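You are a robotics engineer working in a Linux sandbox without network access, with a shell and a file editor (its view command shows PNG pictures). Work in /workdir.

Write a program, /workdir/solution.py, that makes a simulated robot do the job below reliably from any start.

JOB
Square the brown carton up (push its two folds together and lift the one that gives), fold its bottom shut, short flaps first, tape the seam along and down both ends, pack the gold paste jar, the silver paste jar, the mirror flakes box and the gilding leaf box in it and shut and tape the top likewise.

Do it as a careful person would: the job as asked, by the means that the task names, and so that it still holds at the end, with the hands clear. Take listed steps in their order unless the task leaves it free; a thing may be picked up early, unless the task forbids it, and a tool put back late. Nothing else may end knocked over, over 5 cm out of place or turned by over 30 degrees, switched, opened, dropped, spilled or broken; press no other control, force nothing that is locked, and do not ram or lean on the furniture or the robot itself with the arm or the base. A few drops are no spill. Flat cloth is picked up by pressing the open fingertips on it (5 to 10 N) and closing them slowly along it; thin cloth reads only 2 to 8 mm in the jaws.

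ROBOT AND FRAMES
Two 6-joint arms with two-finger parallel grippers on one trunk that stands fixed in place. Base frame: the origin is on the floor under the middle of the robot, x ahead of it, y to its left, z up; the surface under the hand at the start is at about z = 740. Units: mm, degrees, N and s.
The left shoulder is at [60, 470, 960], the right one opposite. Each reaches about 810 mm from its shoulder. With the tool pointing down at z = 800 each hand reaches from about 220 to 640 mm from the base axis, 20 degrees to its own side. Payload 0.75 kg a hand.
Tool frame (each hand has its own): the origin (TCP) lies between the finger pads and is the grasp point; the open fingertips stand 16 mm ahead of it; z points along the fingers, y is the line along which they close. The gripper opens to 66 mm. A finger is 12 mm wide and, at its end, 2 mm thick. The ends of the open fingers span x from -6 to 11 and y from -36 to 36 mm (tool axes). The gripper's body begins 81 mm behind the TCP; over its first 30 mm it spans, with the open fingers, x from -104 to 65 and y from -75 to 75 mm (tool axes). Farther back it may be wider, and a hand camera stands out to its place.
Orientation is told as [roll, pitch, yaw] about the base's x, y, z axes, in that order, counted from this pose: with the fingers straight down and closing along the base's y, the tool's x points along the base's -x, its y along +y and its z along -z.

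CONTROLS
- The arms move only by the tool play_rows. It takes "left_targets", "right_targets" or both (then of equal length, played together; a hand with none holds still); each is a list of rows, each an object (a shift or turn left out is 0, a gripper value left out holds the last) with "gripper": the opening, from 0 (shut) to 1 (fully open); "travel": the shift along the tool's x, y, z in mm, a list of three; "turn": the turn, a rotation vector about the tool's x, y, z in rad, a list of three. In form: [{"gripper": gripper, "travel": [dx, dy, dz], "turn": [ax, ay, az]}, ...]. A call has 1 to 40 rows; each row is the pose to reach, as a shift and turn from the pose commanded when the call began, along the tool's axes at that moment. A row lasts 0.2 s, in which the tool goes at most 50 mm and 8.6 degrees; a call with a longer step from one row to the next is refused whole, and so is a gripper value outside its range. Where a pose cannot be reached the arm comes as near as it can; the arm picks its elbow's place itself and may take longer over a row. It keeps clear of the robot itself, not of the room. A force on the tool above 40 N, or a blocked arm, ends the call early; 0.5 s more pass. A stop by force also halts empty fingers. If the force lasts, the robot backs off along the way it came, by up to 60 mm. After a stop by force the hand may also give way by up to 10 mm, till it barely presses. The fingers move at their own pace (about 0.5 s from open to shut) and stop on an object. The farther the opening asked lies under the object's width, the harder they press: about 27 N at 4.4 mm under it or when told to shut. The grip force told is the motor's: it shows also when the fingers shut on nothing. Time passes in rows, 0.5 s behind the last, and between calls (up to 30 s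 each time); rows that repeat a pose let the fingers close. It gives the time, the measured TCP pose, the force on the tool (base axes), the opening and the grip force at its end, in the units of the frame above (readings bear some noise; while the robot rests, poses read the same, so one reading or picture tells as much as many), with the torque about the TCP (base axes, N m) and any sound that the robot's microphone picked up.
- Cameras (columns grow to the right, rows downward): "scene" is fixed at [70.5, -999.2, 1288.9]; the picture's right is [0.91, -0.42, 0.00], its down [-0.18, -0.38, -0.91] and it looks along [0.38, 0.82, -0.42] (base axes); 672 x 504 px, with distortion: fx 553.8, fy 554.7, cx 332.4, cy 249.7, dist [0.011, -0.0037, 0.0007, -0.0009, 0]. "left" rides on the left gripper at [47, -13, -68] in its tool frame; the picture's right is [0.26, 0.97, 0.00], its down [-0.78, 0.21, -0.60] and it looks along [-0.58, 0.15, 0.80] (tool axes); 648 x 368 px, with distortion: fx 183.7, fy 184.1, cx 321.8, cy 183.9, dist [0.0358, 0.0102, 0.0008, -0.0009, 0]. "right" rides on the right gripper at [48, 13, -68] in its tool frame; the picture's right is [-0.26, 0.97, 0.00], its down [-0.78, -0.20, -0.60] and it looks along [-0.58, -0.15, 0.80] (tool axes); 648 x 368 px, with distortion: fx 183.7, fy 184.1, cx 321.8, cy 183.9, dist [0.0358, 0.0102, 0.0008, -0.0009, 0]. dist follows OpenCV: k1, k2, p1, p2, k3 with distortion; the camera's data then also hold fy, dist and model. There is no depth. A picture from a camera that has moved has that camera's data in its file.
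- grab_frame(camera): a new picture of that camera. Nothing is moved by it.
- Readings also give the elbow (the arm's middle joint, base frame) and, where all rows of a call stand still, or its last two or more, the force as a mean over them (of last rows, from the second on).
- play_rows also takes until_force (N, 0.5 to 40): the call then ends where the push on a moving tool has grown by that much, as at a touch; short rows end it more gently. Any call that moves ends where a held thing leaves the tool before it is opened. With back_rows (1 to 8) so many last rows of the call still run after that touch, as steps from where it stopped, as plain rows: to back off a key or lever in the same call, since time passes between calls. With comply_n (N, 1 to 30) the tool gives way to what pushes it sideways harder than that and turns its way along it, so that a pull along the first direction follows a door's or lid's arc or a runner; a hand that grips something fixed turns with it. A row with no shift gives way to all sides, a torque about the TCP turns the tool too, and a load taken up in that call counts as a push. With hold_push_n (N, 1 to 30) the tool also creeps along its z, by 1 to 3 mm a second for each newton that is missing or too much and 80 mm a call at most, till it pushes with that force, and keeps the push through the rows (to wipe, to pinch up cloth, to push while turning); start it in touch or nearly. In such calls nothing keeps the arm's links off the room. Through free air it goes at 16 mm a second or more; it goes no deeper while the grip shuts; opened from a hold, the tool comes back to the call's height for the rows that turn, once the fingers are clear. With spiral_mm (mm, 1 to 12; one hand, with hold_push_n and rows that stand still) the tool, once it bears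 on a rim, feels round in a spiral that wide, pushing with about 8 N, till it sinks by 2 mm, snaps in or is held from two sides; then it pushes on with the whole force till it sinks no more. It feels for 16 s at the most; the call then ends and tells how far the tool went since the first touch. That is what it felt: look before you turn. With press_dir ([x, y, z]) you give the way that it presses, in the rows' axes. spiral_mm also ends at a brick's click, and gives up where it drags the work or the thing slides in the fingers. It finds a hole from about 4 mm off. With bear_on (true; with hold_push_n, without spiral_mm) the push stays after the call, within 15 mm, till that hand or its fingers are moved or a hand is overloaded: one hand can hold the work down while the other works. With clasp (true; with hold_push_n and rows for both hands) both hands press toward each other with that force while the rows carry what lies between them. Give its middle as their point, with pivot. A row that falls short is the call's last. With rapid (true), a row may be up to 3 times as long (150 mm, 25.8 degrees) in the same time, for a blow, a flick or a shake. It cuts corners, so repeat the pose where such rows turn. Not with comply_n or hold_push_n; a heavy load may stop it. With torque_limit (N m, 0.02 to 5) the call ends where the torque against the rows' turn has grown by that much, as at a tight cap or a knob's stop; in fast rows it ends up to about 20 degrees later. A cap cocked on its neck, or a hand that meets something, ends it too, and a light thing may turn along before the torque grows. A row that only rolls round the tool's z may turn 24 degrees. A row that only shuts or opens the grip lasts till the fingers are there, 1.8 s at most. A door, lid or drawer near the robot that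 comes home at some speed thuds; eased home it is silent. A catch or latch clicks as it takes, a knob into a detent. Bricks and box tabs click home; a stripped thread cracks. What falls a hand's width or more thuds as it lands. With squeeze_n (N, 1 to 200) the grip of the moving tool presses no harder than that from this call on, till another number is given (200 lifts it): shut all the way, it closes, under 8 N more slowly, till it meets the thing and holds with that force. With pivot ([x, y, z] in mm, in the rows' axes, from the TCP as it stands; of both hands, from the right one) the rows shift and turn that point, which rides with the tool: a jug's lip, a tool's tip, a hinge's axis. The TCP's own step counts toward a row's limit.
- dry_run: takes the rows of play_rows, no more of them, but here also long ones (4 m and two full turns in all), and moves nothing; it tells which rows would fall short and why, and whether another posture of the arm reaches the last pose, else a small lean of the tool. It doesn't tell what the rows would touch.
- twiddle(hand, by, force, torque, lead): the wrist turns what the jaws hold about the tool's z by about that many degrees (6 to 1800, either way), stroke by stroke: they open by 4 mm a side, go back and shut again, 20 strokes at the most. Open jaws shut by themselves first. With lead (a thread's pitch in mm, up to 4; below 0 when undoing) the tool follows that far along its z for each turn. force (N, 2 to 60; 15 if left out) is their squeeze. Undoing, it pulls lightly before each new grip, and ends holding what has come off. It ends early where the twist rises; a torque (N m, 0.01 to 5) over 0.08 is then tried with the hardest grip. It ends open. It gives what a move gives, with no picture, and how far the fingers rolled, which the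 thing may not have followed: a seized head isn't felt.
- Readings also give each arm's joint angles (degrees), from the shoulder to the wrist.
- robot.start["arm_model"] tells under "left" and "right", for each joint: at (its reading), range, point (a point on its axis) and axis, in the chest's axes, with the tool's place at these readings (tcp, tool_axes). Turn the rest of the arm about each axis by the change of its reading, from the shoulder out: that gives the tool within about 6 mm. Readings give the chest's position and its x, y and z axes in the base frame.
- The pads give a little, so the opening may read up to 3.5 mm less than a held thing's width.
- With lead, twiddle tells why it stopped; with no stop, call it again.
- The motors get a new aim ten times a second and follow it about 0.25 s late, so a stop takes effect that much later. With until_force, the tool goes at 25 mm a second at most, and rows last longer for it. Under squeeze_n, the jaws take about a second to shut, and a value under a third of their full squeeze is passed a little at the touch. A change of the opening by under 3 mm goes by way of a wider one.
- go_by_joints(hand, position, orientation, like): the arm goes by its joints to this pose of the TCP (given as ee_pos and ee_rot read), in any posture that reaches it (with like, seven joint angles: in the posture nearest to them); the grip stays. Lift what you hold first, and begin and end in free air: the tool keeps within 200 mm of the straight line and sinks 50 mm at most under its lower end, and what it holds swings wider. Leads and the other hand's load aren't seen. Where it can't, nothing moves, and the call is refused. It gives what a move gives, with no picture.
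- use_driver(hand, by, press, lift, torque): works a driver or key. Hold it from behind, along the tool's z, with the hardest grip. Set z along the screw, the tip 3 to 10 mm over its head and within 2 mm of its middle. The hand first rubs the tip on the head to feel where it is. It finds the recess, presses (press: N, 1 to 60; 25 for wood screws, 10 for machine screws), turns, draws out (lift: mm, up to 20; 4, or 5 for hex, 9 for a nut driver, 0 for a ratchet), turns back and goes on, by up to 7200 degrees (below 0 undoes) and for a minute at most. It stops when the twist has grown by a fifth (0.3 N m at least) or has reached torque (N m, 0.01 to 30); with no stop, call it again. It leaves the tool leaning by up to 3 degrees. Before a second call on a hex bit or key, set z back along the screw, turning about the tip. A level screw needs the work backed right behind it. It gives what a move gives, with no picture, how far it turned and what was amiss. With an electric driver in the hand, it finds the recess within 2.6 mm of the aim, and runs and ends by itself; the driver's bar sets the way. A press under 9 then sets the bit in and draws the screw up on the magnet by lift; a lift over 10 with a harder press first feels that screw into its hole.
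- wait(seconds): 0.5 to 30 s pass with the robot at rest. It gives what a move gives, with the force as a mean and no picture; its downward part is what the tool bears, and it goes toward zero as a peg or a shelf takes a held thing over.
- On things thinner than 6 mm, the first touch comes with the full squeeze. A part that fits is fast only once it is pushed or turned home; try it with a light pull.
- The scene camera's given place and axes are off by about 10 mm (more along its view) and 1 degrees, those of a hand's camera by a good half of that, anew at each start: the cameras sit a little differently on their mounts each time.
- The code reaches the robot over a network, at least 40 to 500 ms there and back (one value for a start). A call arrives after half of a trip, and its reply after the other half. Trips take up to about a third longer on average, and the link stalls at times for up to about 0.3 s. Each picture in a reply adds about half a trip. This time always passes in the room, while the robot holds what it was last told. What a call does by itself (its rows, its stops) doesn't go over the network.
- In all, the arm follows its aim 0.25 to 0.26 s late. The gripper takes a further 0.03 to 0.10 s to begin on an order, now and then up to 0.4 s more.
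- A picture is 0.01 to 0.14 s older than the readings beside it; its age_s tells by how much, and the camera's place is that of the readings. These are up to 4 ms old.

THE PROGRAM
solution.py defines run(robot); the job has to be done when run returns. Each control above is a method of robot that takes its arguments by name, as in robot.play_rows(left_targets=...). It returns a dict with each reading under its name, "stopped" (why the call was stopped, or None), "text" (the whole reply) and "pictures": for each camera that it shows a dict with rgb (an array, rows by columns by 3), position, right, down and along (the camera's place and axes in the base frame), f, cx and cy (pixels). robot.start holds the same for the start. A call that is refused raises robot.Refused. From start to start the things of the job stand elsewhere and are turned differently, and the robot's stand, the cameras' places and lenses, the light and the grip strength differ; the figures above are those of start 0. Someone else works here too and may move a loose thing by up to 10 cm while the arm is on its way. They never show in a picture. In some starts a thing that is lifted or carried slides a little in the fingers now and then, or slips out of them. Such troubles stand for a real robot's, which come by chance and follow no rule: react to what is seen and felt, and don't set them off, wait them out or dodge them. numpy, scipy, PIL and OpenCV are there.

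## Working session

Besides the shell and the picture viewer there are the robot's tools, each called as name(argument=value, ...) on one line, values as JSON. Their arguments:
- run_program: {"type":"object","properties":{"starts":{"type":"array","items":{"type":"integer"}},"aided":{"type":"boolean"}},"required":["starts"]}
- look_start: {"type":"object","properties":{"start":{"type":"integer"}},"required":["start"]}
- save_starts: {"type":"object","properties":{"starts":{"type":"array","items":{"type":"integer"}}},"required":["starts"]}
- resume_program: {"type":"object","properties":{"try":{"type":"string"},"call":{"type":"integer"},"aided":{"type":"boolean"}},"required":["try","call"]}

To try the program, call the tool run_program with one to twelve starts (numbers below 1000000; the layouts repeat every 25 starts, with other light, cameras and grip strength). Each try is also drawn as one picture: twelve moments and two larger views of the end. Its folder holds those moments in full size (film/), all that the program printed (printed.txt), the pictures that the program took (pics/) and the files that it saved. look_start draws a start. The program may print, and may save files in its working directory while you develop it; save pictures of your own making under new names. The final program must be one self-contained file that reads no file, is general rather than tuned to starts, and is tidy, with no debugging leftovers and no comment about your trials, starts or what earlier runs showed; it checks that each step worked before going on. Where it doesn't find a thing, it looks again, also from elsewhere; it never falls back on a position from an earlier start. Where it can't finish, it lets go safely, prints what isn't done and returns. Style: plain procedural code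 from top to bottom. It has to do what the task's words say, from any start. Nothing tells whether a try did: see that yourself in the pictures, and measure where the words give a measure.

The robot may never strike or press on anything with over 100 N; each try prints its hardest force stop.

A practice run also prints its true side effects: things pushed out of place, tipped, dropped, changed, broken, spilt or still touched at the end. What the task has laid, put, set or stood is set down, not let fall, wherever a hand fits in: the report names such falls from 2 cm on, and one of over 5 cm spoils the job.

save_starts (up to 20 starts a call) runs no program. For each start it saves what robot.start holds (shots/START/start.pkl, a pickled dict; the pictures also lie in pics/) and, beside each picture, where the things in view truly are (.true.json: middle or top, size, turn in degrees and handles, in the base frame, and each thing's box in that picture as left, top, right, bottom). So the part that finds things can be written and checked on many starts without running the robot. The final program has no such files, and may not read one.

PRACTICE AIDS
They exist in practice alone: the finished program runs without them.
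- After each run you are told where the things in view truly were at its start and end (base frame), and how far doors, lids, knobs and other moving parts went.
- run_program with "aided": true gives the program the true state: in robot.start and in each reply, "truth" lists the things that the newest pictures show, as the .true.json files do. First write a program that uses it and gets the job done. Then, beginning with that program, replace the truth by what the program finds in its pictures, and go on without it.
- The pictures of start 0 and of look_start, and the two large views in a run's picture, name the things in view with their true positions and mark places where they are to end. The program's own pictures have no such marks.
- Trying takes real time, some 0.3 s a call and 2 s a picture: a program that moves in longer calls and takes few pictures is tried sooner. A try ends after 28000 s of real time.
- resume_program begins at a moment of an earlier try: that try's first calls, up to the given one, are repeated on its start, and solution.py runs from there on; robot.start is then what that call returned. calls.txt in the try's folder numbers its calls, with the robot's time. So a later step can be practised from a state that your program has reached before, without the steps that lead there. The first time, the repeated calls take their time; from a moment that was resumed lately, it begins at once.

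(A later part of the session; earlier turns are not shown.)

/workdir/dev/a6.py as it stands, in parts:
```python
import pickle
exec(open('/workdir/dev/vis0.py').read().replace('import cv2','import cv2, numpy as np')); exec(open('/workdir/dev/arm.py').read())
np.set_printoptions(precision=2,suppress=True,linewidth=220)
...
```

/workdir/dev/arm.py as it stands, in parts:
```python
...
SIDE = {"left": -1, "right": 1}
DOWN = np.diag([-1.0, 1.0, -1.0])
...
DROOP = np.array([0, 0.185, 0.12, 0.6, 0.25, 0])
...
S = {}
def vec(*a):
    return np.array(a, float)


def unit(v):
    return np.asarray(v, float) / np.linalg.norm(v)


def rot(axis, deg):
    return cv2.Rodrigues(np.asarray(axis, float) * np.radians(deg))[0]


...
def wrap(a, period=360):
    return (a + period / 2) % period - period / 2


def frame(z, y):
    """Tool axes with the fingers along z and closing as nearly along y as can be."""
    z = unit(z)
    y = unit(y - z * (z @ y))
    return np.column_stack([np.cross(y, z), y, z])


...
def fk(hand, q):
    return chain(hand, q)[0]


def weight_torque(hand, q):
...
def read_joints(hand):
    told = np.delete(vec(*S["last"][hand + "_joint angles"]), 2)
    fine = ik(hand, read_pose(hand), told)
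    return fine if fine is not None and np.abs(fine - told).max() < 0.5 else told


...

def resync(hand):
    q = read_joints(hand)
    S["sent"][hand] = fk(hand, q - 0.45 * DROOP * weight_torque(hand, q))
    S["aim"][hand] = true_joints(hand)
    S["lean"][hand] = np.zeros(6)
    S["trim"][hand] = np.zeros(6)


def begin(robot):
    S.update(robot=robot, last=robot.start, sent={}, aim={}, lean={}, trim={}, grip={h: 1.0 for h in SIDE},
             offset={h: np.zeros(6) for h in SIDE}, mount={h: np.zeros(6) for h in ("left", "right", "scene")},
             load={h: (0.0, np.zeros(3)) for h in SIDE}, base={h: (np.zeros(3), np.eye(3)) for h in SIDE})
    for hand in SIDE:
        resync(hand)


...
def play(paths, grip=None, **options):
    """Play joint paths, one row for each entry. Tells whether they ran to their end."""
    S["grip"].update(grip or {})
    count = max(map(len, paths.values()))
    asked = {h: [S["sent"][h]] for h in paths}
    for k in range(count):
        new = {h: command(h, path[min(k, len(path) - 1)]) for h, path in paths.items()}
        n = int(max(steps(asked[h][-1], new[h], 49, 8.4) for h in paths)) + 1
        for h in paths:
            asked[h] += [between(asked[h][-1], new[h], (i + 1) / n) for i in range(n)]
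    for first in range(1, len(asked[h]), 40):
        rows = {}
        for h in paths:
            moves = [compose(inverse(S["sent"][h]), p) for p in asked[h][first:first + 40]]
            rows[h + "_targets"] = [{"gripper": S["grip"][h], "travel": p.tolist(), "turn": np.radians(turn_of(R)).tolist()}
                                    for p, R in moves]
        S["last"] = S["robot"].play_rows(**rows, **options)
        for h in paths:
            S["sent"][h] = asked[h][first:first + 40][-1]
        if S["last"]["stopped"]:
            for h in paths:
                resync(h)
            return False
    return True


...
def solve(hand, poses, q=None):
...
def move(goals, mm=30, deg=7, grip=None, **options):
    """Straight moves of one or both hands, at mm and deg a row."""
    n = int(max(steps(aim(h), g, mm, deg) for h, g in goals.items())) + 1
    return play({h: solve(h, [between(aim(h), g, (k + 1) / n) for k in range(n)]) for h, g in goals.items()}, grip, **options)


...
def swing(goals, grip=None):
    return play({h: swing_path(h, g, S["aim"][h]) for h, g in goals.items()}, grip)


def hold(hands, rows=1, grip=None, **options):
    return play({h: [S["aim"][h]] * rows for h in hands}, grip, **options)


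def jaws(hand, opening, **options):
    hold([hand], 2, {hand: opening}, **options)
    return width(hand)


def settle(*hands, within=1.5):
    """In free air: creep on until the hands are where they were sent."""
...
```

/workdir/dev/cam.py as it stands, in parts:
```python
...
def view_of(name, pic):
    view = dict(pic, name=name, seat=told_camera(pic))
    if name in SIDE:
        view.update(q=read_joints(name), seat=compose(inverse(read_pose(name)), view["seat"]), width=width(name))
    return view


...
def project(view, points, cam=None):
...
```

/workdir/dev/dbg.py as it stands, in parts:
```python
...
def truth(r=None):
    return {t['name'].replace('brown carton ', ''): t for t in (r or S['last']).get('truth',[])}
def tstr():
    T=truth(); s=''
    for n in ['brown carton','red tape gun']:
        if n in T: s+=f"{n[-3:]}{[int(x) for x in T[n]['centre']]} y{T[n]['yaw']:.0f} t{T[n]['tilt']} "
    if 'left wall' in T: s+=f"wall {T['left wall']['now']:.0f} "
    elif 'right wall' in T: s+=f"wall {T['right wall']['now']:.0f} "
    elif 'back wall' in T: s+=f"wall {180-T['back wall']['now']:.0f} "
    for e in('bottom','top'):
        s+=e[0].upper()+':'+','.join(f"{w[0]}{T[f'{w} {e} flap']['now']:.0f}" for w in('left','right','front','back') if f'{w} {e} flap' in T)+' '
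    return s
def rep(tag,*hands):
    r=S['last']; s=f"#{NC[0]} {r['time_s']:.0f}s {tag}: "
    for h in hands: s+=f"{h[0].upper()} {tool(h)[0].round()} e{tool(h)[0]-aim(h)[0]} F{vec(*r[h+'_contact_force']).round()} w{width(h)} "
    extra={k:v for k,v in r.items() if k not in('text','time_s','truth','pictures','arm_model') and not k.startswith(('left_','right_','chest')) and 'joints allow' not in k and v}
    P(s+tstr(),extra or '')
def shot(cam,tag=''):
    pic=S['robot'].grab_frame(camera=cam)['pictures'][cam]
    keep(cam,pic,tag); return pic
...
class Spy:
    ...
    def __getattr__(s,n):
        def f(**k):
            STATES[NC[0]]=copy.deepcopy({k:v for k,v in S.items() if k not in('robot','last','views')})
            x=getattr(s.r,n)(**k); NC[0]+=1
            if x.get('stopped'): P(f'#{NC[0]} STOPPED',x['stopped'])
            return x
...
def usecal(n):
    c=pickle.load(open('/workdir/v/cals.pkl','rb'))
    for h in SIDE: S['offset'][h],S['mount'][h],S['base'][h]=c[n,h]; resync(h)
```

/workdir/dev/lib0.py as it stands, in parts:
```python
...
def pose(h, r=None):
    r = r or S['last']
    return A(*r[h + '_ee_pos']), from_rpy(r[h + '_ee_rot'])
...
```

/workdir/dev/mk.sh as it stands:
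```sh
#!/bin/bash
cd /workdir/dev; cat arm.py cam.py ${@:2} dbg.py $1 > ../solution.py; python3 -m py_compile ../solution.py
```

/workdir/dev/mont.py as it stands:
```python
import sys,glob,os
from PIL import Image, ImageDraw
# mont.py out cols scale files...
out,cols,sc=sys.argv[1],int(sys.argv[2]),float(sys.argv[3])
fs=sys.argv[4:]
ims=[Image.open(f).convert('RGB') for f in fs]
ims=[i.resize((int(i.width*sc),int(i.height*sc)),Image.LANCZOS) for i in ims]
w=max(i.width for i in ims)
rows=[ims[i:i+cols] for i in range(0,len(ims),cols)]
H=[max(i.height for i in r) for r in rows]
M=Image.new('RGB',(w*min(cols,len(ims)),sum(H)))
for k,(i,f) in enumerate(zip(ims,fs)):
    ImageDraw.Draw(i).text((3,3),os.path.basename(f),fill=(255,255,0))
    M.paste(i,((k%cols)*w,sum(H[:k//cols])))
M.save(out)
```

View /workdir/v/a.png

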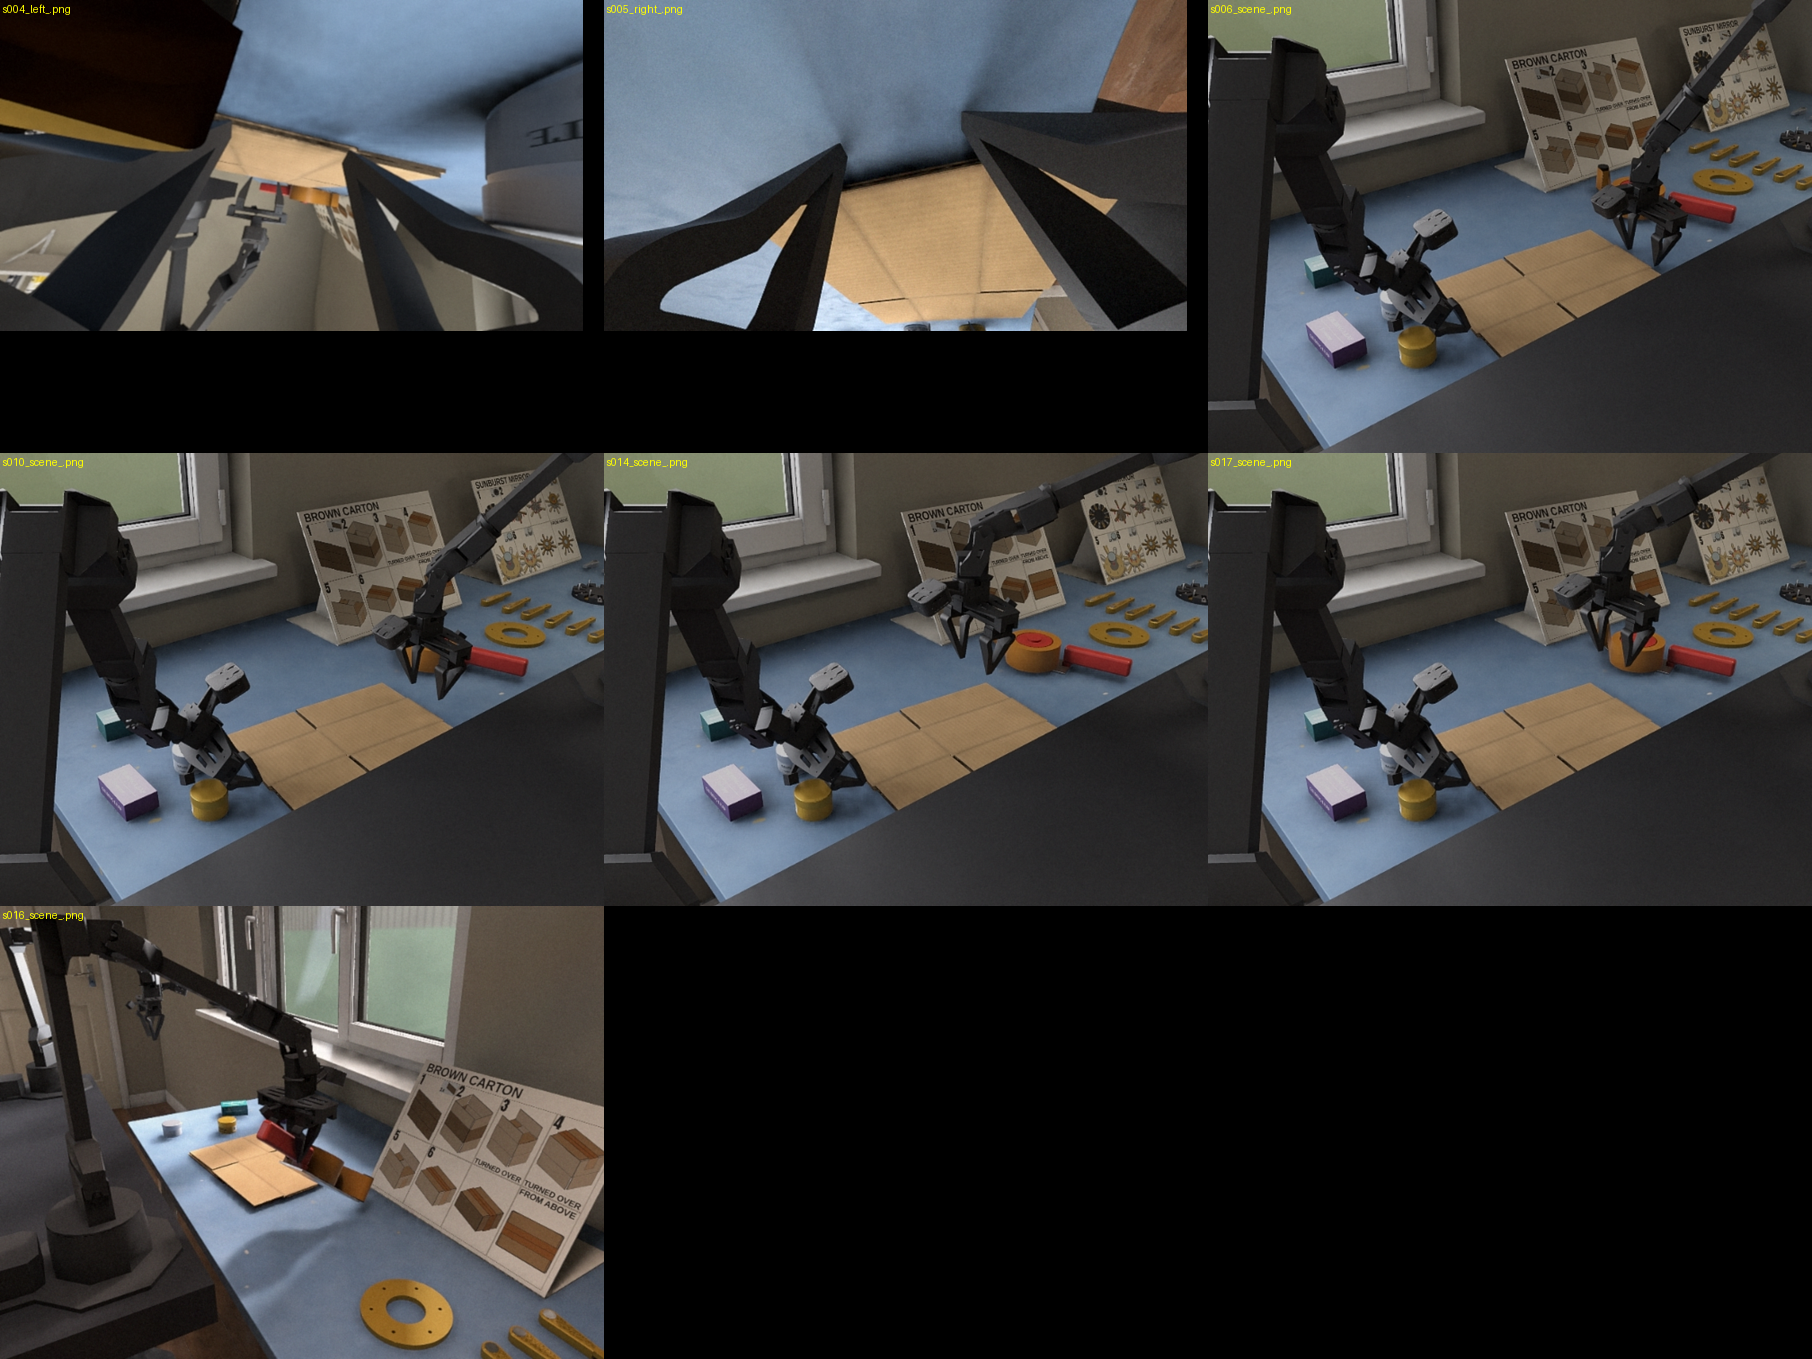

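```bash
cd /workdir; cat > dev/off.py <<'EOF'
import pickle,glob,sys
for f in ['arm','cam']: exec(open(f'/workdir/dev/{f}.py').read())
np.set_printoptions(precision=1,suppress=True,linewidth=220)
def load(run):
    L=pickle.load(open(f'/workdir/runs/{run}/log.pkl','rb')); V=[]
    for e in L:
        S.update(e['S']); S['last']=e['r']; v=view_of(e['cam'],e['pic']); v['e']=e; v['T']={t['name'].replace('brown carton ', ''): t for t in e['r'].get('truth',[])}; V.append(v)
    return V
def rectify(v,F,xs,ys,z,k):
    gx,gy=np.meshgrid(np.arange(*xs,1/k),np.arange(ys[1],ys[0],-1/k))
    uv=project(v,np.stack([gx,gy,0*gx+z],-1)@F[1].T+F[0]).astype(np.float32)
    im=cv2.remap(v['rgb'][...,::-1],uv[...,0],uv[...,1],cv2.INTER_CUBIC); o=im.copy()
    for x in range(xs[0],xs[1],20): cv2.line(o,(int((x-xs[0])*k),0),(int((x-xs[0])*k),9999),(0,255,0),1); cv2.putText(im,str(x),(int((x-xs[0])*k)+2,12),0,.4,(255,255,255))
    for y in range(ys[0],ys[1],20): cv2.line(o,(0,int((ys[1]-y)*k)),(9999,int((ys[1]-y)*k)),(0,255,0),1); cv2.putText(im,str(y),(2,int((ys[1]-y)*k)-2),0,.4,(255,255,255))
    return cv2.addWeighted(im,.75,o,.25,0)
EOF
python3 - <<'EOF'
exec(open('/workdir/dev/off.py').read())
V=load('005_start19'); F=(vec(429,-413,740),rot(Z,18))
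a=rectify(V[1],F,(-160,180),(-60,80),54,4); b=rectify(V[2],F,(-160,180),(-60,60),45,4); c=rectify(V[0],F,(80,200),(-100,0),54,5.667); d=rectify(V[0],F,(80,200),(-100,0),2,5.667)
cv2.imwrite('v/a.png',np.vstack([a,b,np.hstack([c,d])[:,:a.shape[1]]]))
EOF
```

```text
(no output)
```

View /workdir/v/a.png

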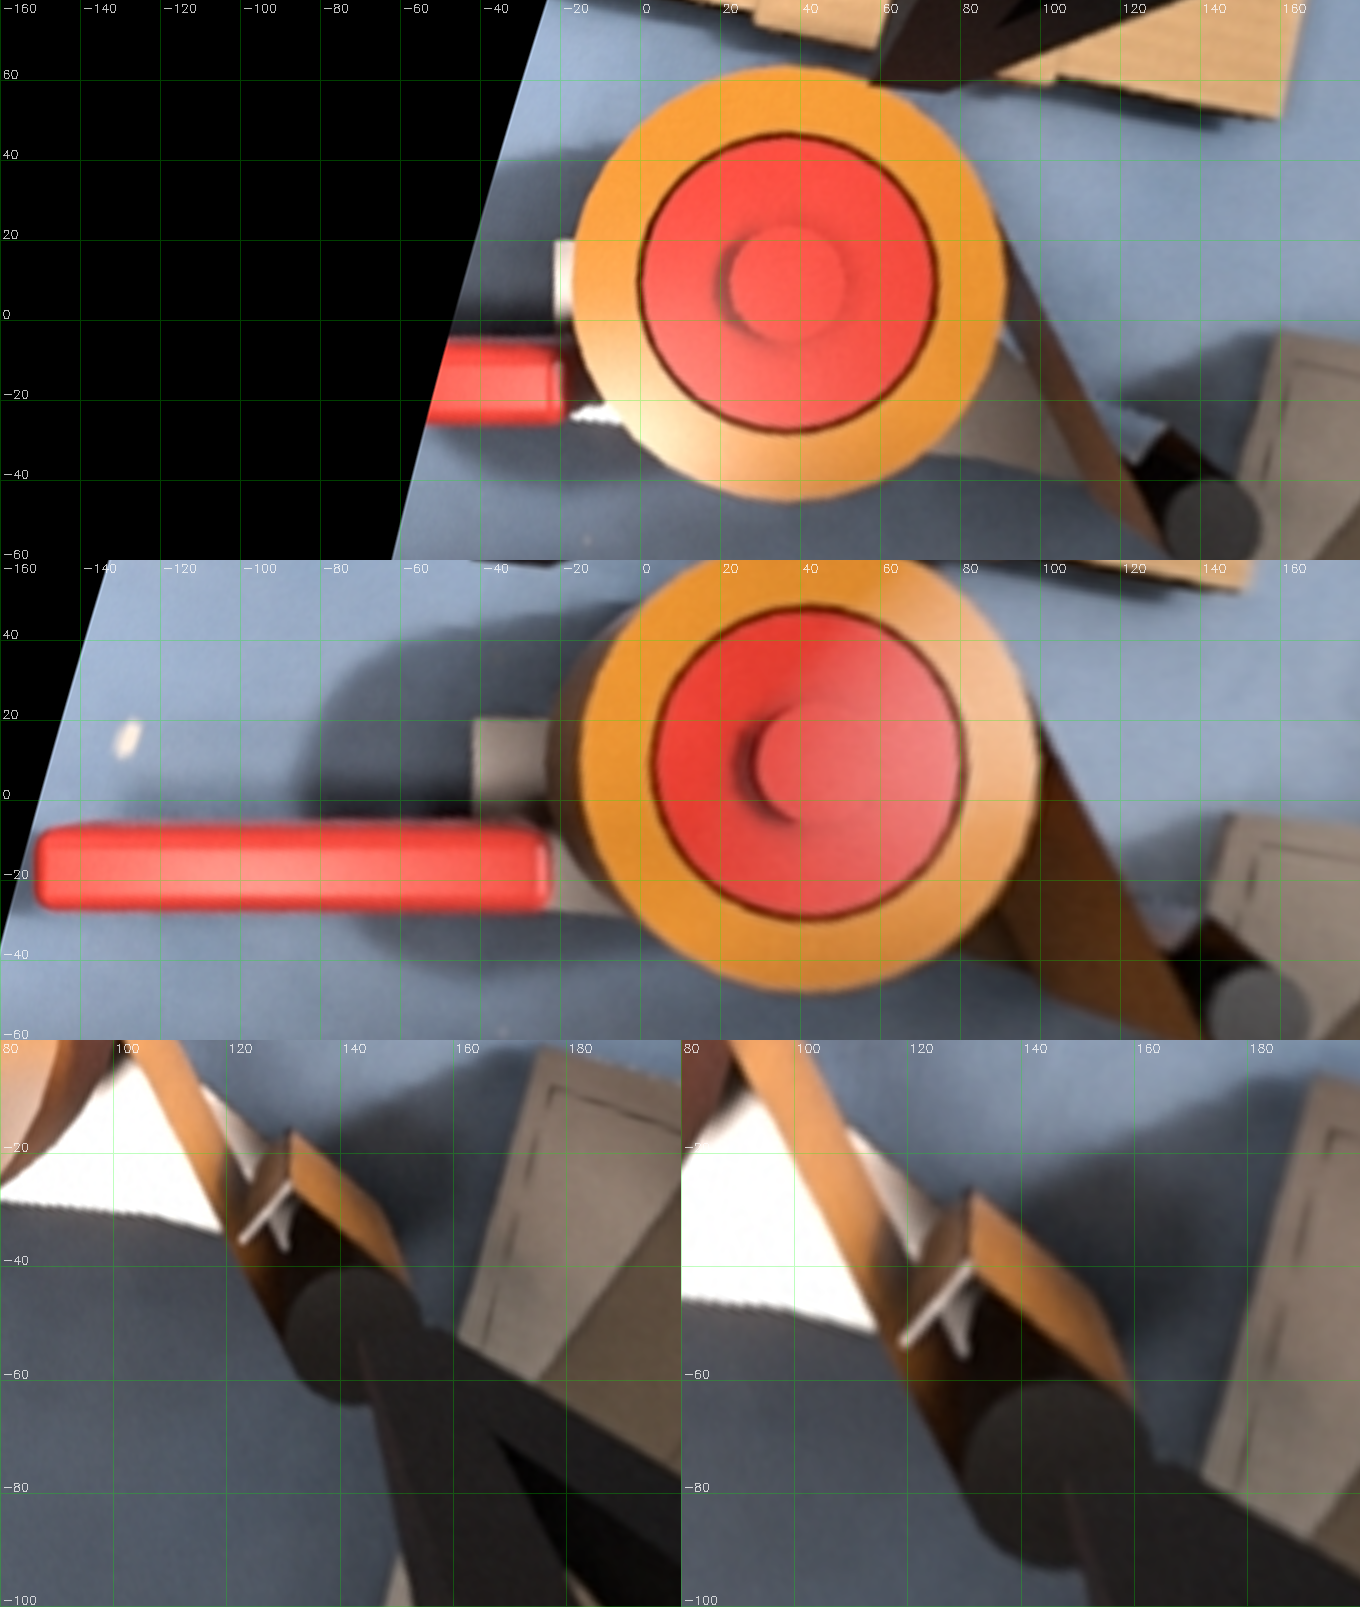

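```bash
cd /workdir
cat > dev/e4.py <<'EOF'
def experiment():
    usecal(7); T=truth(); c=vec(*T['brown carton']['centre']); u=unit((vec(*T['back wall']['pivot'])-c)*vec(1,1,0)); v=np.cross(Z,u); c[2]=740
    W=lambda a,b,z:c+a*u+b*v+z*Z
    RL=frame(u*np.cos(np.radians(50))-Z*np.sin(np.radians(50)),v); RR=frame(-Z,-v)
    swing({'left':(W(-115,0,90),RL),'right':(W(262,0,90),RR)})
    move({'left':(W(-112,0,21),RL),'right':(W(256,0,18),RR)},mm=15); settle('left','right')
    def at(a): return W(100+141*np.cos(np.radians(a))+3,0,max(18,3+141*np.sin(np.radians(a))+6)),RR
    move({'right':at(2),'left':(W(-106,0,20),RL)},mm=3); rep('touch','left','right')
    a0=2
    for a1 in (8,14,25,45,70,90):
        play({'right':solve('right',[at(a) for a in np.linspace(a0,a1,7)[1:]])}); a0=a1; rep(f'a{a1}','right')
        if a1 in(25,90): shot('scene')
    for a1 in (80,70,60,110,100,90,80,70):
        play({'right':solve('right',[at(a) for a in np.linspace(a0,a1,7)[1:]])}); a0=a1; rep(f'a{a1}','right')
        if a1 in(110,): shot('scene')
    hold(['right'],25); rep('later')
EOF
dev/mk.sh e4.py
```

```text
(no output)
```

run_program(starts=[7], aided=true)

```text
start 7: the program ran to its end; ended at 39 s after 23 calls; force stops 4, the hardest at 46 N; side effects: none; picture: runs/006_start7/film.png
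truly, at the start (base frame, mm): brown carton middle [355.0, -29.0, 742.0], turned -97.0 degrees; gold paste jar middle [338.0, 167.0, 758.0], turned 19.0 degrees; brown carton inside top [315.0, -24.0, 813.0], turned -97.0 degrees; silver paste jar middle [446.0, 137.0, 758.0], turned -123.0 degrees; mirror flakes box middle [610.0, 169.0, 757.0], turned 85.0 degrees; gilding leaf box middle [431.0, 245.0, 754.0], turned -179.0 degrees; brown carton left wall middle [358.0, 1.0, 748.0], turned to 2.0 degrees (shut 90.0, open 0.0); brown carton left bottom flap middle [281.0, 10.0, 748.0], turned to 0.0 degrees (shut 90.0, open 0.0); brown carton front bottom flap middle [274.0, -19.0, 742.0], turned to 0.0 degrees (shut 90.0, open 0.0); brown carton left top flap middle [435.0, -8.0, 748.0], turned to 0.0 degrees (shut 90.0, open 0.0); brown carton front top flap middle [435.0, -38.0, 742.0], turned to 0.0 degrees (shut 90.0, open 0.0); brown carton back wall middle [338.0, -167.0, 751.0], turned to 178.0 degrees (shut 90.0, open 0.0); brown carton back bottom flap middle [257.0, -158.0, 751.0], turned to 0.0 degrees (shut 90.0, open 0.0); brown carton back top flap middle [419.0, -177.0, 751.0], turned to 0.0 degrees (shut 90.0, open 0.0)
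truly, at the end (base frame, mm): brown carton middle [387.0, 6.0, 742.0], turned -97.0 degrees; gold paste jar middle [349.0, 182.0, 758.0], turned 20.0 degrees; brown carton inside top [348.0, 11.0, 813.0], turned -97.0 degrees; silver paste jar middle [466.0, 168.0, 758.0], turned -114.0 degrees; mirror flakes box middle [610.0, 169.0, 757.0], turned 85.0 degrees; gilding leaf box middle [431.0, 245.0, 754.0], turned -179.0 degrees; brown carton left wall middle [391.0, 36.0, 748.0], turned to 2.0 degrees (shut 90.0, open 0.0); brown carton left top flap middle [468.0, 27.0, 748.0], turned to 0.1 degrees (shut 90.0, open 0.0); brown carton left bottom flap middle [314.0, 46.0, 748.0], turned to 0.1 degrees (shut 90.0, open 0.0); brown carton front top flap middle [468.0, -4.0, 742.0], turned to -0.1 degrees (shut 90.0, open 0.0); brown carton front bottom flap middle [307.0, 16.0, 742.0], turned to 0.1 degrees (shut 90.0, open 0.0); brown carton back wall middle [370.0, -132.0, 751.0], turned to 178.0 degrees (shut 90.0, open 0.0); brown carton back bottom flap middle [289.0, -122.0, 750.0], turned to 0.3 degrees (shut 90.0, open 0.0); brown carton back top flap middle [451.0, -142.0, 750.0], turned to 0.3 degrees (shut 90.0, open 0.0); red tape gun middle [428.0, -451.0, 769.0], turned 19.0 degrees
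truly, parts that move: brown carton left wall turns from 90 (shut) to 0 (open) degrees: 2 at the start, 2 to 2.1 on the way, 2 at the end; brown carton left bottom flap turns from 90 (shut) to 0 (open) degrees: 0 at the start, 0 to 0.1 on the way, 0.1 at the end; brown carton front bottom flap turns from 90 (shut) to 0 (open) degrees: 0 at the start, 0 to 0.1 on the way, 0.1 at the end; brown carton left top flap turns from 90 (shut) to 0 (open) degrees: 0 at the start, 0 to 0.1 on the way, 0.1 at the end; brown carton front top flap turns from 90 (shut) to 0 (open) degrees: 0 at the start, -0.1 to 0 on the way, -0.1 at the end; brown carton back wall turns from 90 (shut) to 0 (open) degrees: 178 at the start, 178 to 178 on the way, 178 at the end; brown carton back bottom flap turns from 90 (shut) to 0 (open) degrees: 0 at the start, 0 to 0.3 on the way, 0.3 at the end; brown carton back top flap turns from 90 (shut) to 0 (open) degrees: 0 at the start, 0 to 0.3 on the way, 0.3 at the end
```

```bash
cd /workdir/runs; cat 006*/out.txt | sed 's/gun[^w]*//'; python3 ../dev/mont.py ../v/a.png 3 0.8 006_start7/s*.png
```

```text
#5 10s touch: L [369.  76. 761.] e[1.5 0.  0.9] F[-5.  6.  4.] w65.9 R [ 327. -275.  757.] e[ 1.1 -3.5 -0.7] F[ -6. -10.   7.] w65.9 ton[355, -29, 742] y-97 t0 wall 2 B:l0,f0,b0 T:l0,f0,b0  
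#6 11s a8: R [ 326. -274.  766.] e[ 0.2 -3.9 -2.4] F[-2. -6. -6.] w65.9 ton[355, -28, 744] y-97 t1 wall 2 B:l0,f0,b0 T:l0,f0,b0  
#7 13s a14: R [ 326. -273.  781.] e[ 0.1 -5.8 -2.6] F[-0. -8. -6.] w65.9 ton[355, -28, 748] y-97 t4 wall 2 B:l0,f0,b0 T:l0,f0,b0  
#8 15s a25: R [ 327. -269.  804.] e[  0.  -11.4  -5.1] F[ -2. -14.  -4.] w65.9 ton[356, -27, 755] y-97 t8 wall 2 B:l0,f0,b0 T:l0,f0,b0  
#10 17s a45: R [ 336. -256.  844.] e[  5.6 -26.2  -4.5] F[ -3. -29.   1.] w65.9 ton[361, -21, 767] y-96 t15 wall 2 B:l0,f-0,b0 T:l0,f0,b0  
#11 STOPPED stopped in row 4 (right hand): the force on the tool passed its limit at 40 N (the readings are from after the stop); the commanded pose is now the measured one
#11 18s a70: R [ 343. -248.  858.] e[0. 0. 0.] F[3. 1. 1.] w65.9 ton[367, -16, 771] y-96 t17 wall 2 B:l0,f-0,b0 T:l0,f0,b0  {'stopped': 'stopped in row 4 (right hand): the force on the tool passed its limit at 40 N (the readings are from after the stop); the commanded pose is now the measured one', 'stops so far': '1, the hardest at 40 N', 'stopped in row 4 (right hand)': 'the force on the tool passed its limit at 40 N (the readings are from after the stop); the commanded pose is now the measured one'}
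#12 STOPPED stopped in row 3 (right hand): the force on the tool passed its limit at 46 N (the readings are from after the stop); the commanded pose is now the measured one
#12 19s a90: R [ 352. -233.  870.] e[0. 0. 0.] F[ 5.  3. -0.] w65.9 ton[376, -4, 774] y-96 t19 wall 2 B:l0,f-0,b0 T:l0,f0,b0  {'stopped': 'stopped in row 3 (right hand): the force on the tool passed its limit at 46 N (the readings are from after the stop); the commanded pose is now the measured one', 'stops so far': '2, the hardest at 46 N', 'stopped in row 3 (right hand)': 'the force on the tool passed its limit at 46 N (the readings are from after the stop); the commanded pose is now the measured one'}
#14 STOPPED stopped in row 4 (right hand): the force on the tool passed its limit at 46 N (the readings are from after the stop); the commanded pose is now the measured one
#14 21s a80: R [ 361. -218.  882.] e[0. 0. 0.] F[ 5.  4. -0.] w65.9 ton[384, 7, 778] y-96 t21 wall 2 B:l0,r-0,f-0,b0 T:l0,f0,b0  {'stopped': 'stopped in row 4 (right hand): the force on the tool passed its limit at 46 N (the readings are from after the stop); the commanded pose is now the measured one', 'stops so far': '3, the hardest at 46 N', 'stopped in row 4 (right hand)': 'the force on the tool passed its limit at 46 N (the readings are from after the stop); the commanded pose is now the measured one'}
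#15 STOPPED stopped in row 4 (right hand): the force on the tool passed its limit at 40 N (the readings are from after the stop); the commanded pose is now the measured one
#15 22s a70: R [ 362. -204.  894.] e[0. 0. 0.] F[-3. -2.  1.] w65.9 ton[388, 17, 781] y-97 t23 wall 2 B:l0,r-0,f-0,b0 T:l0,f0,b0  {'stopped': 'stopped in row 4 (right hand): the force on the tool passed its limit at 40 N (the readings are from after the stop); the commanded pose is now the measured one', 'stops so far': '4, the hardest at 46 N', 'stopped in row 4 (right hand)': 'the force on the tool passed its limit at 40 N (the readings are from after the stop); the commanded pose is now the measured one'}
#16 24s a60: R [ 335. -202.  870.] e[ 1.1 -0.8 -1.2] F[ 6.  7. -1.] w65.9 ton[387, 6, 742] y-97 t0 wall 2 B:l0,r0,f0,b0 T:l0,f-0,b0  {'stops so far': '4, the hardest at 46 N'}
#17 26s a110: R [348. -86. 880.] e[ 0.1 -2.4 -1.2] F[-6. -8. -0.] w65.9 ton[387, 6, 742] y-97 t0 wall 2 B:l0,r0,f0,b0 T:l0,f-0,b0  {'stops so far': '4, the hardest at 46 N'}
#19 28s a100: R [ 346. -107.  886.] e[ 0.3  0.  -1.6] F[ 7.  9. -1.] w65.9 ton[387, 6, 742] y-97 t0 wall 2 B:l0,f0,b0 T:l0,f-0,b0  {'stops so far': '4, the hardest at 46 N'}
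#20 30s a90: R [ 344. -131.  888.] e[ 1.  -0.1 -1.8] F[ 6.  7. -1.] w65.9 ton[387, 6, 742] y-97 t0 wall 2 B:l0,f0,b0 T:l0,f-0,b0  {'stops so far': '4, the hardest at 46 N'}
#21 31s a80: R [ 340. -156.  886.] e[ 0.7 -0.  -1.6] F[ 6.  8. -1.] w65.9 ton[387, 6, 742] y-97 t0 wall 2 B:l0,f0,b0 T:l0,f-0,b0  {'stops so far': '4, the hardest at 46 N'}
#22 33s a70: R [ 337. -179.  880.] e[ 0.4 -0.1 -1.6] F[ 5.  7. -1.] w65.9 ton[387, 6, 742] y-97 t0 wall 2 B:l0,f0,b0 T:l0,f-0,b0  {'stops so far': '4, the hardest at 46 N'}
#23 39s later: ton[387, 6, 742] y-97 t0 wall 2 B:l0,f0,b0 T:l0,f-0,b0  {'stops so far': '4, the hardest at 46 N'}
real 33
```

View /workdir/v/a.png

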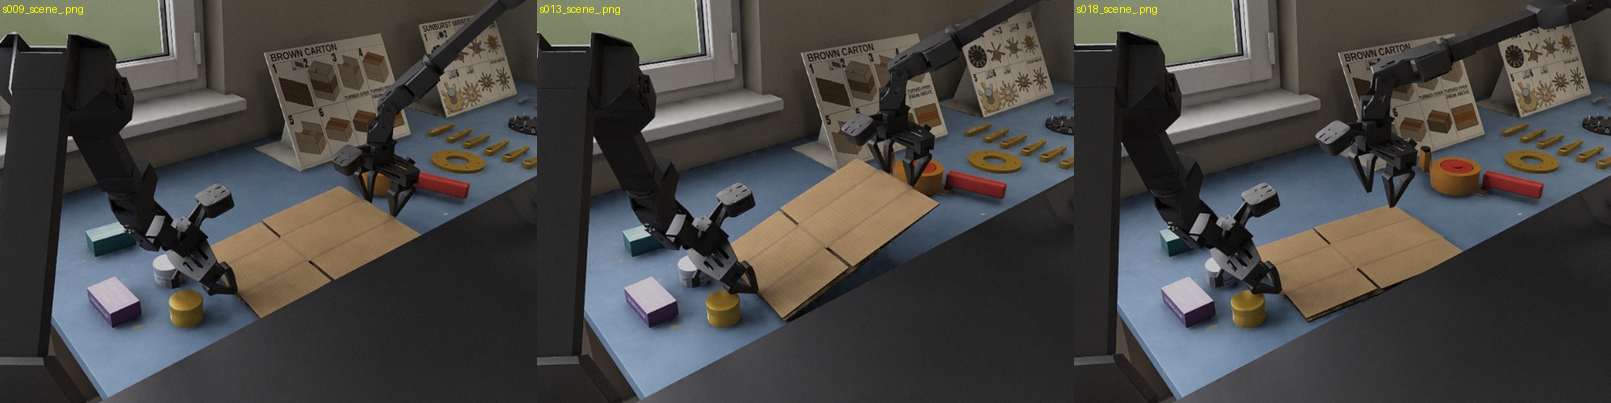

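```bash
cd /workdir; python3 - <<'EOF'
s=open('dev/dbg.py').read()
s=s.replace("and 'joints allow' not in k and v}","and 'joints allow' not in k and 'stop' not in k and v}").replace("x['stopped'])","x['stopped'][:110])")
s=s.replace("for n in ['brown carton','red tape gun']:","for n in ['brown carton']+['red tape gun']*(S['load']['right'][0]>0):")
s+='''
def cs(a): return np.cos(np.radians(a)),np.sin(np.radians(a))
def flatframe():
    T=truth(); c=vec(*T['brown carton']['centre']); R=rot(Z,T['brown carton']['yaw']); c[2]=740
    return (lambda a,b,z:c+R@vec(a,b,z)),R[:,0],R[:,1]
def shift_item(n,to,h='left'):
    t=truth()[n]; p=vec(*t['centre']); p[2]=764; R=rot(Z,wrap(t['yaw']+40,180)-40 if 'box' in n else -30)@DOWN; to=vec(*to,764)
    swing({h:(p+70*Z,R)},{h:1}); move({h:(p,R)},mm=20); jaws(h,0); move({h:(p+70*Z,R)}); move({h:(to+70*Z,R)}); move({h:(to,R)},mm=20); jaws(h,1); move({h:(to+90*Z,R)})
'''
open('dev/dbg.py','w').write(s)
s=open('dev/arm.py').read()
s=s.replace('''def resync(hand):
    q = read_joints(hand)
    S["sent"][hand] = fk(hand, q - 0.45 * DROOP * weight_torque(hand, q))''','''def resync(hand, droop=0.0):
    q = read_joints(hand)
    S["sent"][hand] = fk(hand, q - droop * DROOP * weight_torque(hand, q))''').replace("""    for hand in SIDE:
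        resync(hand)""","""    for hand in SIDE:
        resync(hand, 0.45)""")
open('dev/arm.py','w').write(s)
s=open('dev/dbg.py').read().replace("resync(h)","resync(h,.45)")
open('dev/dbg.py','w').write(s)
EOF
cat > dev/e5.py <<'EOF'
def experiment():
    a7=truth()['brown carton']['centre'][0]<400
    usecal(7 if a7 else 19)
    if a7: shift_item('gold paste jar',(520,255)); shift_item('silver paste jar',(590,260))
    else: shift_item('gold paste jar',(300,260)); shift_item('silver paste jar',(380,265))
    W,u,v=flatframe()
    c,s=cs(50); RL=frame(u*c-Z*s,-Z)
    RR=frame(-Z,-v) if a7 else frame(-u*c-Z*s,Z)
    tipL=lambda a,z:(W(a,0,z)-16*RL[:,2],RL); tipR=lambda a,z:(W(a+(7 if a7 else 0),0,z)-16*RR[:,2],RR)
    swing({'left':tipL(-112,70),'right':tipR(254,70)},{'left':0,'right':1 if a7 else 0})
    zr=1 if a7 else 7
    move({'left':tipL(-110,4),'right':tipR(250,zr+1)},mm=12); settle('left','right'); rep('down','left','right')
    move({'left':tipL(-110,-3)},mm=2); rep('table','left')
    move({'left':tipL(-102,-1),'right':tipR(243,zr)},mm=2); rep('touch','left','right'); shot('left'); shot('right')
    for k in (4,8,12,16):
        move({'left':tipL(-102+k,-1),'right':tipR(243-k,zr+(k-4))},mm=2); rep(f'push{k}','left','right')
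    shot('scene')
    for a in (15,22,30):
        c,s=cs(a); move({'right':tipR(100+140*c-12,zr-5+140*s)},mm=3); rep(f'a{a}','left','right')
        if truth()['left wall']['now']<4: break
EOF
dev/mk.sh e5.py
```

```text
(no output)
```

run_program(starts=[7,19], aided=true)

```text
start 7: the program ran to its end; ended at 41 s after 31 calls; force stops 0; side effects: kit carton is still touched; kit carton back is still touched; picture: runs/007_start7/film.png
truly, at the start (base frame, mm): brown carton middle [355.0, -29.0, 742.0], turned -97.0 degrees; gold paste jar middle [338.0, 167.0, 758.0], turned 19.0 degrees; brown carton inside top [315.0, -24.0, 813.0], turned -97.0 degrees; silver paste jar middle [446.0, 137.0, 758.0], turned -123.0 degrees; mirror flakes box middle [610.0, 169.0, 757.0], turned 85.0 degrees; gilding leaf box middle [431.0, 245.0, 754.0], turned -179.0 degrees; brown carton left wall middle [358.0, 1.0, 748.0], turned to 2.0 degrees (shut 90.0, open 0.0); brown carton left bottom flap middle [281.0, 10.0, 748.0], turned to 0.0 degrees (shut 90.0, open 0.0); brown carton front bottom flap middle [274.0, -19.0, 742.0], turned to 0.0 degrees (shut 90.0, open 0.0); brown carton left top flap middle [435.0, -8.0, 748.0], turned to 0.0 degrees (shut 90.0, open 0.0); brown carton front top flap middle [435.0, -38.0, 742.0], turned to 0.0 degrees (shut 90.0, open 0.0); brown carton back wall middle [338.0, -167.0, 751.0], turned to 178.0 degrees (shut 90.0, open 0.0); brown carton back bottom flap middle [257.0, -158.0, 751.0], turned to 0.0 degrees (shut 90.0, open 0.0); brown carton back top flap middle [419.0, -177.0, 751.0], turned to 0.0 degrees (shut 90.0, open 0.0)
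truly, at the end (base frame, mm): brown carton middle [356.0, -31.0, 749.0], turned -97.0 degrees; gold paste jar middle [519.0, 256.0, 758.0], turned 19.0 degrees; brown carton inside top [319.0, -21.0, 822.0], turned -97.0 degrees; silver paste jar middle [589.0, 261.0, 758.0], turned -123.0 degrees; mirror flakes box middle [610.0, 169.0, 757.0], turned 85.0 degrees; gilding leaf box middle [431.0, 245.0, 754.0], turned -179.0 degrees; brown carton right wall middle [334.0, -199.0, 763.0], turned to 2.0 degrees (shut 90.0, open 0.0); brown carton left wall middle [360.0, -1.0, 754.0], turned to 2.0 degrees (shut 90.0, open 0.0); brown carton left top flap middle [437.0, -11.0, 753.0], turned to -0.6 degrees (shut 90.0, open 0.0); brown carton back wall middle [338.0, -169.0, 768.0], turned to 178.0 degrees (shut 90.0, open 0.0); brown carton right bottom flap middle [257.0, -189.0, 765.0], turned to -0.0 degrees (shut 90.0, open 0.0); brown carton left bottom flap middle [283.0, 9.0, 755.0], turned to 0.0 degrees (shut 90.0, open 0.0); brown carton front top flap middle [437.0, -41.0, 748.0], turned to 1.0 degrees (shut 90.0, open 0.0); brown carton back top flap middle [419.0, -179.0, 766.0], turned to 0.0 degrees (shut 90.0, open 0.0); brown carton back bottom flap middle [258.0, -158.0, 769.0], turned to 0.0 degrees (shut 90.0, open 0.0); brown carton front bottom flap middle [275.0, -20.0, 751.0], turned to 0.0 degrees (shut 90.0, open 0.0)
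truly, parts that move: brown carton left wall turns from 90 (shut) to 0 (open) degrees: 2 at the start, 2 to 2 on the way, 2 at the end; brown carton left bottom flap turns from 90 (shut) to 0 (open) degrees: 0 at the start, 0 to 0 on the way, 0 at the end; brown carton front bottom flap turns from 90 (shut) to 0 (open) degrees: 0 at the start, 0 to 0 on the way, 0 at the end; brown carton left top flap turns from 90 (shut) to 0 (open) degrees: 0 at the start, -0.6 to 0 on the way, -0.6 at the end; brown carton front top flap turns from 90 (shut) to 0 (open) degrees: 0 at the start, 0 to 1 on the way, 1 at the end; brown carton back wall turns from 90 (shut) to 0 (open) degrees: 178 at the start, 178 to 178 on the way, 178 at the end; brown carton back bottom flap turns from 90 (shut) to 0 (open) degrees: 0 at the start, 0 to 0 on the way, 0 at the end; brown carton back top flap turns from 90 (shut) to 0 (open) degrees: 0 at the start, 0 to 0 on the way, 0 at the end

start 19: the program ran to its end; ended at 46 s after 28 calls; force stops 2, the hardest at 40 N; side effects: none; picture: runs/007_start19/film.png
truly, at the start (base frame, mm): brown carton middle [446.0, -75.0, 742.0], turned -84.0 degrees; gold paste jar middle [464.0, 104.0, 758.0], turned -72.0 degrees; brown carton inside top [406.0, -80.0, 813.0], turned -84.0 degrees; silver paste jar middle [322.0, 161.0, 758.0], turned 116.0 degrees; mirror flakes box middle [536.0, 230.0, 757.0], turned -18.0 degrees; gilding leaf box middle [639.0, 115.0, 754.0], turned 107.0 degrees; brown carton left bottom flap middle [365.0, -54.0, 748.0], turned to 0.0 degrees (shut 90.0, open 0.0); brown carton front bottom flap middle [365.0, -84.0, 742.0], turned to 0.0 degrees (shut 90.0, open 0.0);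 brown carton left wall middle [442.0, -46.0, 748.0], turned to 2.0 degrees (shut 90.0, open 0.0); brown carton back bottom flap middle [380.0, -223.0, 751.0], turned to 0.0 degrees (shut 90.0, open 0.0); brown carton back wall middle [461.0, -215.0, 751.0], turned to 178.0 degrees (shut 90.0, open 0.0); brown carton right bottom flap middle [387.0, -253.0, 744.0], turned to -0.0 degrees (shut 90.0, open 0.0); brown carton left top flap middle [519.0, -37.0, 748.0], turned to 0.0 degrees (shut 90.0, open 0.0); brown carton front top flap middle [527.0, -67.0, 742.0], turned to 0.0 degrees (shut 90.0, open 0.0); brown carton back top flap middle [542.0, -206.0, 751.0], turned to 0.0 degrees (shut 90.0, open 0.0); red tape gun middle [429.0, -413.0, 769.0], turned 18.0 degrees
truly, at the end (base frame, mm): brown carton middle [446.0, -75.0, 742.0], turned -84.0 degrees; gold paste jar middle [300.0, 259.0, 758.0], turned -72.0 degrees; brown carton inside top [406.0, -80.0, 813.0], turned -84.0 degrees; silver paste jar middle [380.0, 265.0, 758.0], turned 116.0 degrees; mirror flakes box middle [536.0, 230.0, 757.0], turned -18.0 degrees; gilding leaf box middle [639.0, 115.0, 754.0], turned 107.0 degrees; brown carton left wall middle [442.0, -46.0, 748.0], turned to 2.0 degrees (shut 90.0, open 0.0); brown carton right wall middle [464.0, -245.0, 744.0], turned to 2.0 degrees (shut 90.0, open 0.0); red tape gun middle [440.0, -408.0, 769.0], turned 18.0 degrees; brown carton left top flap middle [519.0, -37.0, 748.0], turned to 0.0 degrees (shut 90.0, open 0.0); brown carton back wall middle [461.0, -215.0, 751.0], turned to 178.0 degrees (shut 90.0, open 0.0); brown carton left bottom flap middle [365.0, -54.0, 748.0], turned to 0.0 degrees (shut 90.0, open 0.0);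 brown carton right bottom flap middle [387.0, -253.0, 744.0], turned to -0.0 degrees (shut 90.0, open 0.0); brown carton front bottom flap middle [365.0, -84.0, 742.0], turned to 0.0 degrees (shut 90.0, open 0.0); brown carton back top flap middle [542.0, -206.0, 751.0], turned to 0.0 degrees (shut 90.0, open 0.0); brown carton back bottom flap middle [380.0, -223.0, 751.0], turned to 0.0 degrees (shut 90.0, open 0.0)
truly, parts that move: brown carton left bottom flap turns from 90 (shut) to 0 (open) degrees: 0 at the start, 0 to 0 on the way, 0 at the end; brown carton front bottom flap turns from 90 (shut) to 0 (open) degrees: 0 at the start, 0 to 0 on the way, 0 at the end; brown carton left wall turns from 90 (shut) to 0 (open) degrees: 2 at the start, 2 to 2 on the way, 2 at the end; brown carton back bottom flap turns from 90 (shut) to 0 (open) degrees: 0 at the start, 0 to 0 on the way, 0 at the end; brown carton back wall turns from 90 (shut) to 0 (open) degrees: 178 at the start, 178 to 178 on the way, 178 at the end; brown carton right bottom flap turns from 90 (shut) to 0 (open) degrees: -0 at the start, -0 to -0 on the way, -0 at the end; brown carton left top flap turns from 90 (shut) to 0 (open) degrees: 0 at the start, 0 to 0 on the way, 0 at the end; brown carton front top flap turns from 90 (shut) to 0 (open) degrees: 0 at the start, 0 to 0 on the way, 0 at the end
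```

```bash
cd /workdir/runs; cat 007*/out.txt | sed 's/B:.*//'; python3 ../dev/mont.py ../v/a.png 3 0.8 007_start*/s*.png
```

```text
#18 STOPPED stopped in row 6 (right hand): the force on the tool passed its limit at 40 N (the readings are from after the
#18 28s down: L [434.  42. 762.] e[0. 0. 0.] F[ 0. -2. -1.] w0.0 R [ 487. -328.  800.] e[0. 0. 0.] F[ 1. -1.  1.] w0.0 ton[446, -75, 742] y-84 t0 wall 2 
#19 30s table: L [438.  40. 765.] e[ 4.5 -4.1 15.5] F[-5.  4.  4.] w0.0 ton[446, -75, 742] y-84 t0 wall 2 
#20 35s touch: L [439.  33. 767.] e[ 4.7 -3.7 16.1] F[-5.  5.  3.] w0.0 R [ 490. -325.  794.] e[17.7  2.2 35.1] F[-3. -0. 33.] w0.0 ton[446, -75, 742] y-84 t0 wall 2 
#23 STOPPED stopped in row 3 (right hand): the force on the tool passed its limit at 40 N (the readings are from after the
#23 37s push4: L [440.  29. 768.] e[0. 0. 0.] F[ 0. -1.  0.] w0.0 R [ 493. -323.  795.] e[0. 0. 0.] F[0. 1. 4.] w0.0 ton[446, -75, 742] y-84 t0 wall 2 
#24 42s push8: L [441.  24. 766.] e[ 5.6 -4.8 14.8] F[-4.  5.  3.] w0.0 R [ 493. -322.  794.] e[20.9 -3.  30.5] F[-1. -4. 23.] w0.0 ton[446, -75, 742] y-84 t0 wall 2 
#25 43s push12: L [441.  21. 765.] e[ 5.1 -3.3 13.5] F[-6.  5.  3.] w0.0 R [ 490. -319.  794.] e[18.7 -4.2 26.4] F[ 9. -4. 11.] w0.0 ton[446, -75, 742] y-84 t0 wall 2 
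#26 44s push16: L [441.  17. 765.] e[ 5.3 -4.2 13.4] F[-6.  5.  3.] w0.0 R [ 486. -314.  793.] e[14.7 -2.5 21.4] F[ 6. -0.  2.] w0.0 ton[446, -75, 742] y-84 t0 wall 2 
#28 46s a15: L [441.  16. 765.] e[ 5.5 -4.8 13.6] F[-4.  4.  3.] w0.0 R [ 475. -308.  798.] e[ 4.4 -0.3  7.2] F[ 7.  0. -6.] w0.0 ton[446, -75, 742] y-84 t0 wall 2 
real 45
#21 31s down: L [369.  91. 755.] e[-0.3  0.5 -0.8] F[ 2. -1.  2.] w0.0 R [ 324. -284.  758.] e[0.4 0.1 0.2] F[-6. -3.  2.] w65.9 ton[355, -29, 742] y-97 t0 wall 2 
#22 32s table: L [369.  90. 752.] e[-0.3 -0.1  2.9] F[-9. 10. 10.] w0.0 ton[355, -29, 742] y-97 t0 wall 2 
#23 34s touch: L [371.  85. 752.] e[2.7 2.9 0.9] F[-5.  9.  8.] w0.0 R [ 325. -279.  757.] e[ 0.6 -2.1  0.4] F[-5. -8.  6.] w65.9 ton[355, -29, 742] y-97 t0 wall 2 
#26 35s push4: L [370.  80. 752.] e[2.1 1.5 1.1] F[-7.  9.  7.] w0.0 R [ 326. -275.  757.] e[ 1.1 -1.7  0.4] F[-5. -8.  5.] w65.9 ton[355, -29, 742] y-97 t0 wall 2 
#27 37s push8: L [374.  79. 752.] e[6.  4.  1.1] F[-3. 12.  8.] w0.0 R [ 325. -275.  758.] e[-0.9 -6.2 -2.9] F[-2. -9. -6.] w65.9 ton[354, -30, 742] y-97 t0 wall 2 
#28 38s push12: L [375.  78. 752.] e[7.9 7.3 0.9] F[-5. 16. 10.] w0.0 R [ 324. -276.  760.] e[ -1.6 -10.6  -4.7] F[ -2. -14.  -5.] w65.9 ton[354, -30, 743] y-97 t1 wall 2 
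#29 39s push16: L [377.  77. 752.] e[10.3 10.4  1. ] F[-6. 22. 12.] w0.0 R [ 324. -276.  763.] e[ -2.4 -14.8  -6.2] F[ -2. -17.  -5.] w65.9 ton[355, -31, 744] y-97 t1 wall 2 
#31 41s a15: L [377.  77. 752.] e[10.8 10.3  1. ] F[-6. 22. 14.] w0.0 R [ 325. -275.  781.] e[ -1.8 -17.4  -7. ] F[ -4. -21.  -4.] w65.9 ton[356, -31, 749] y-97 t4 wall 2 
real 40
```

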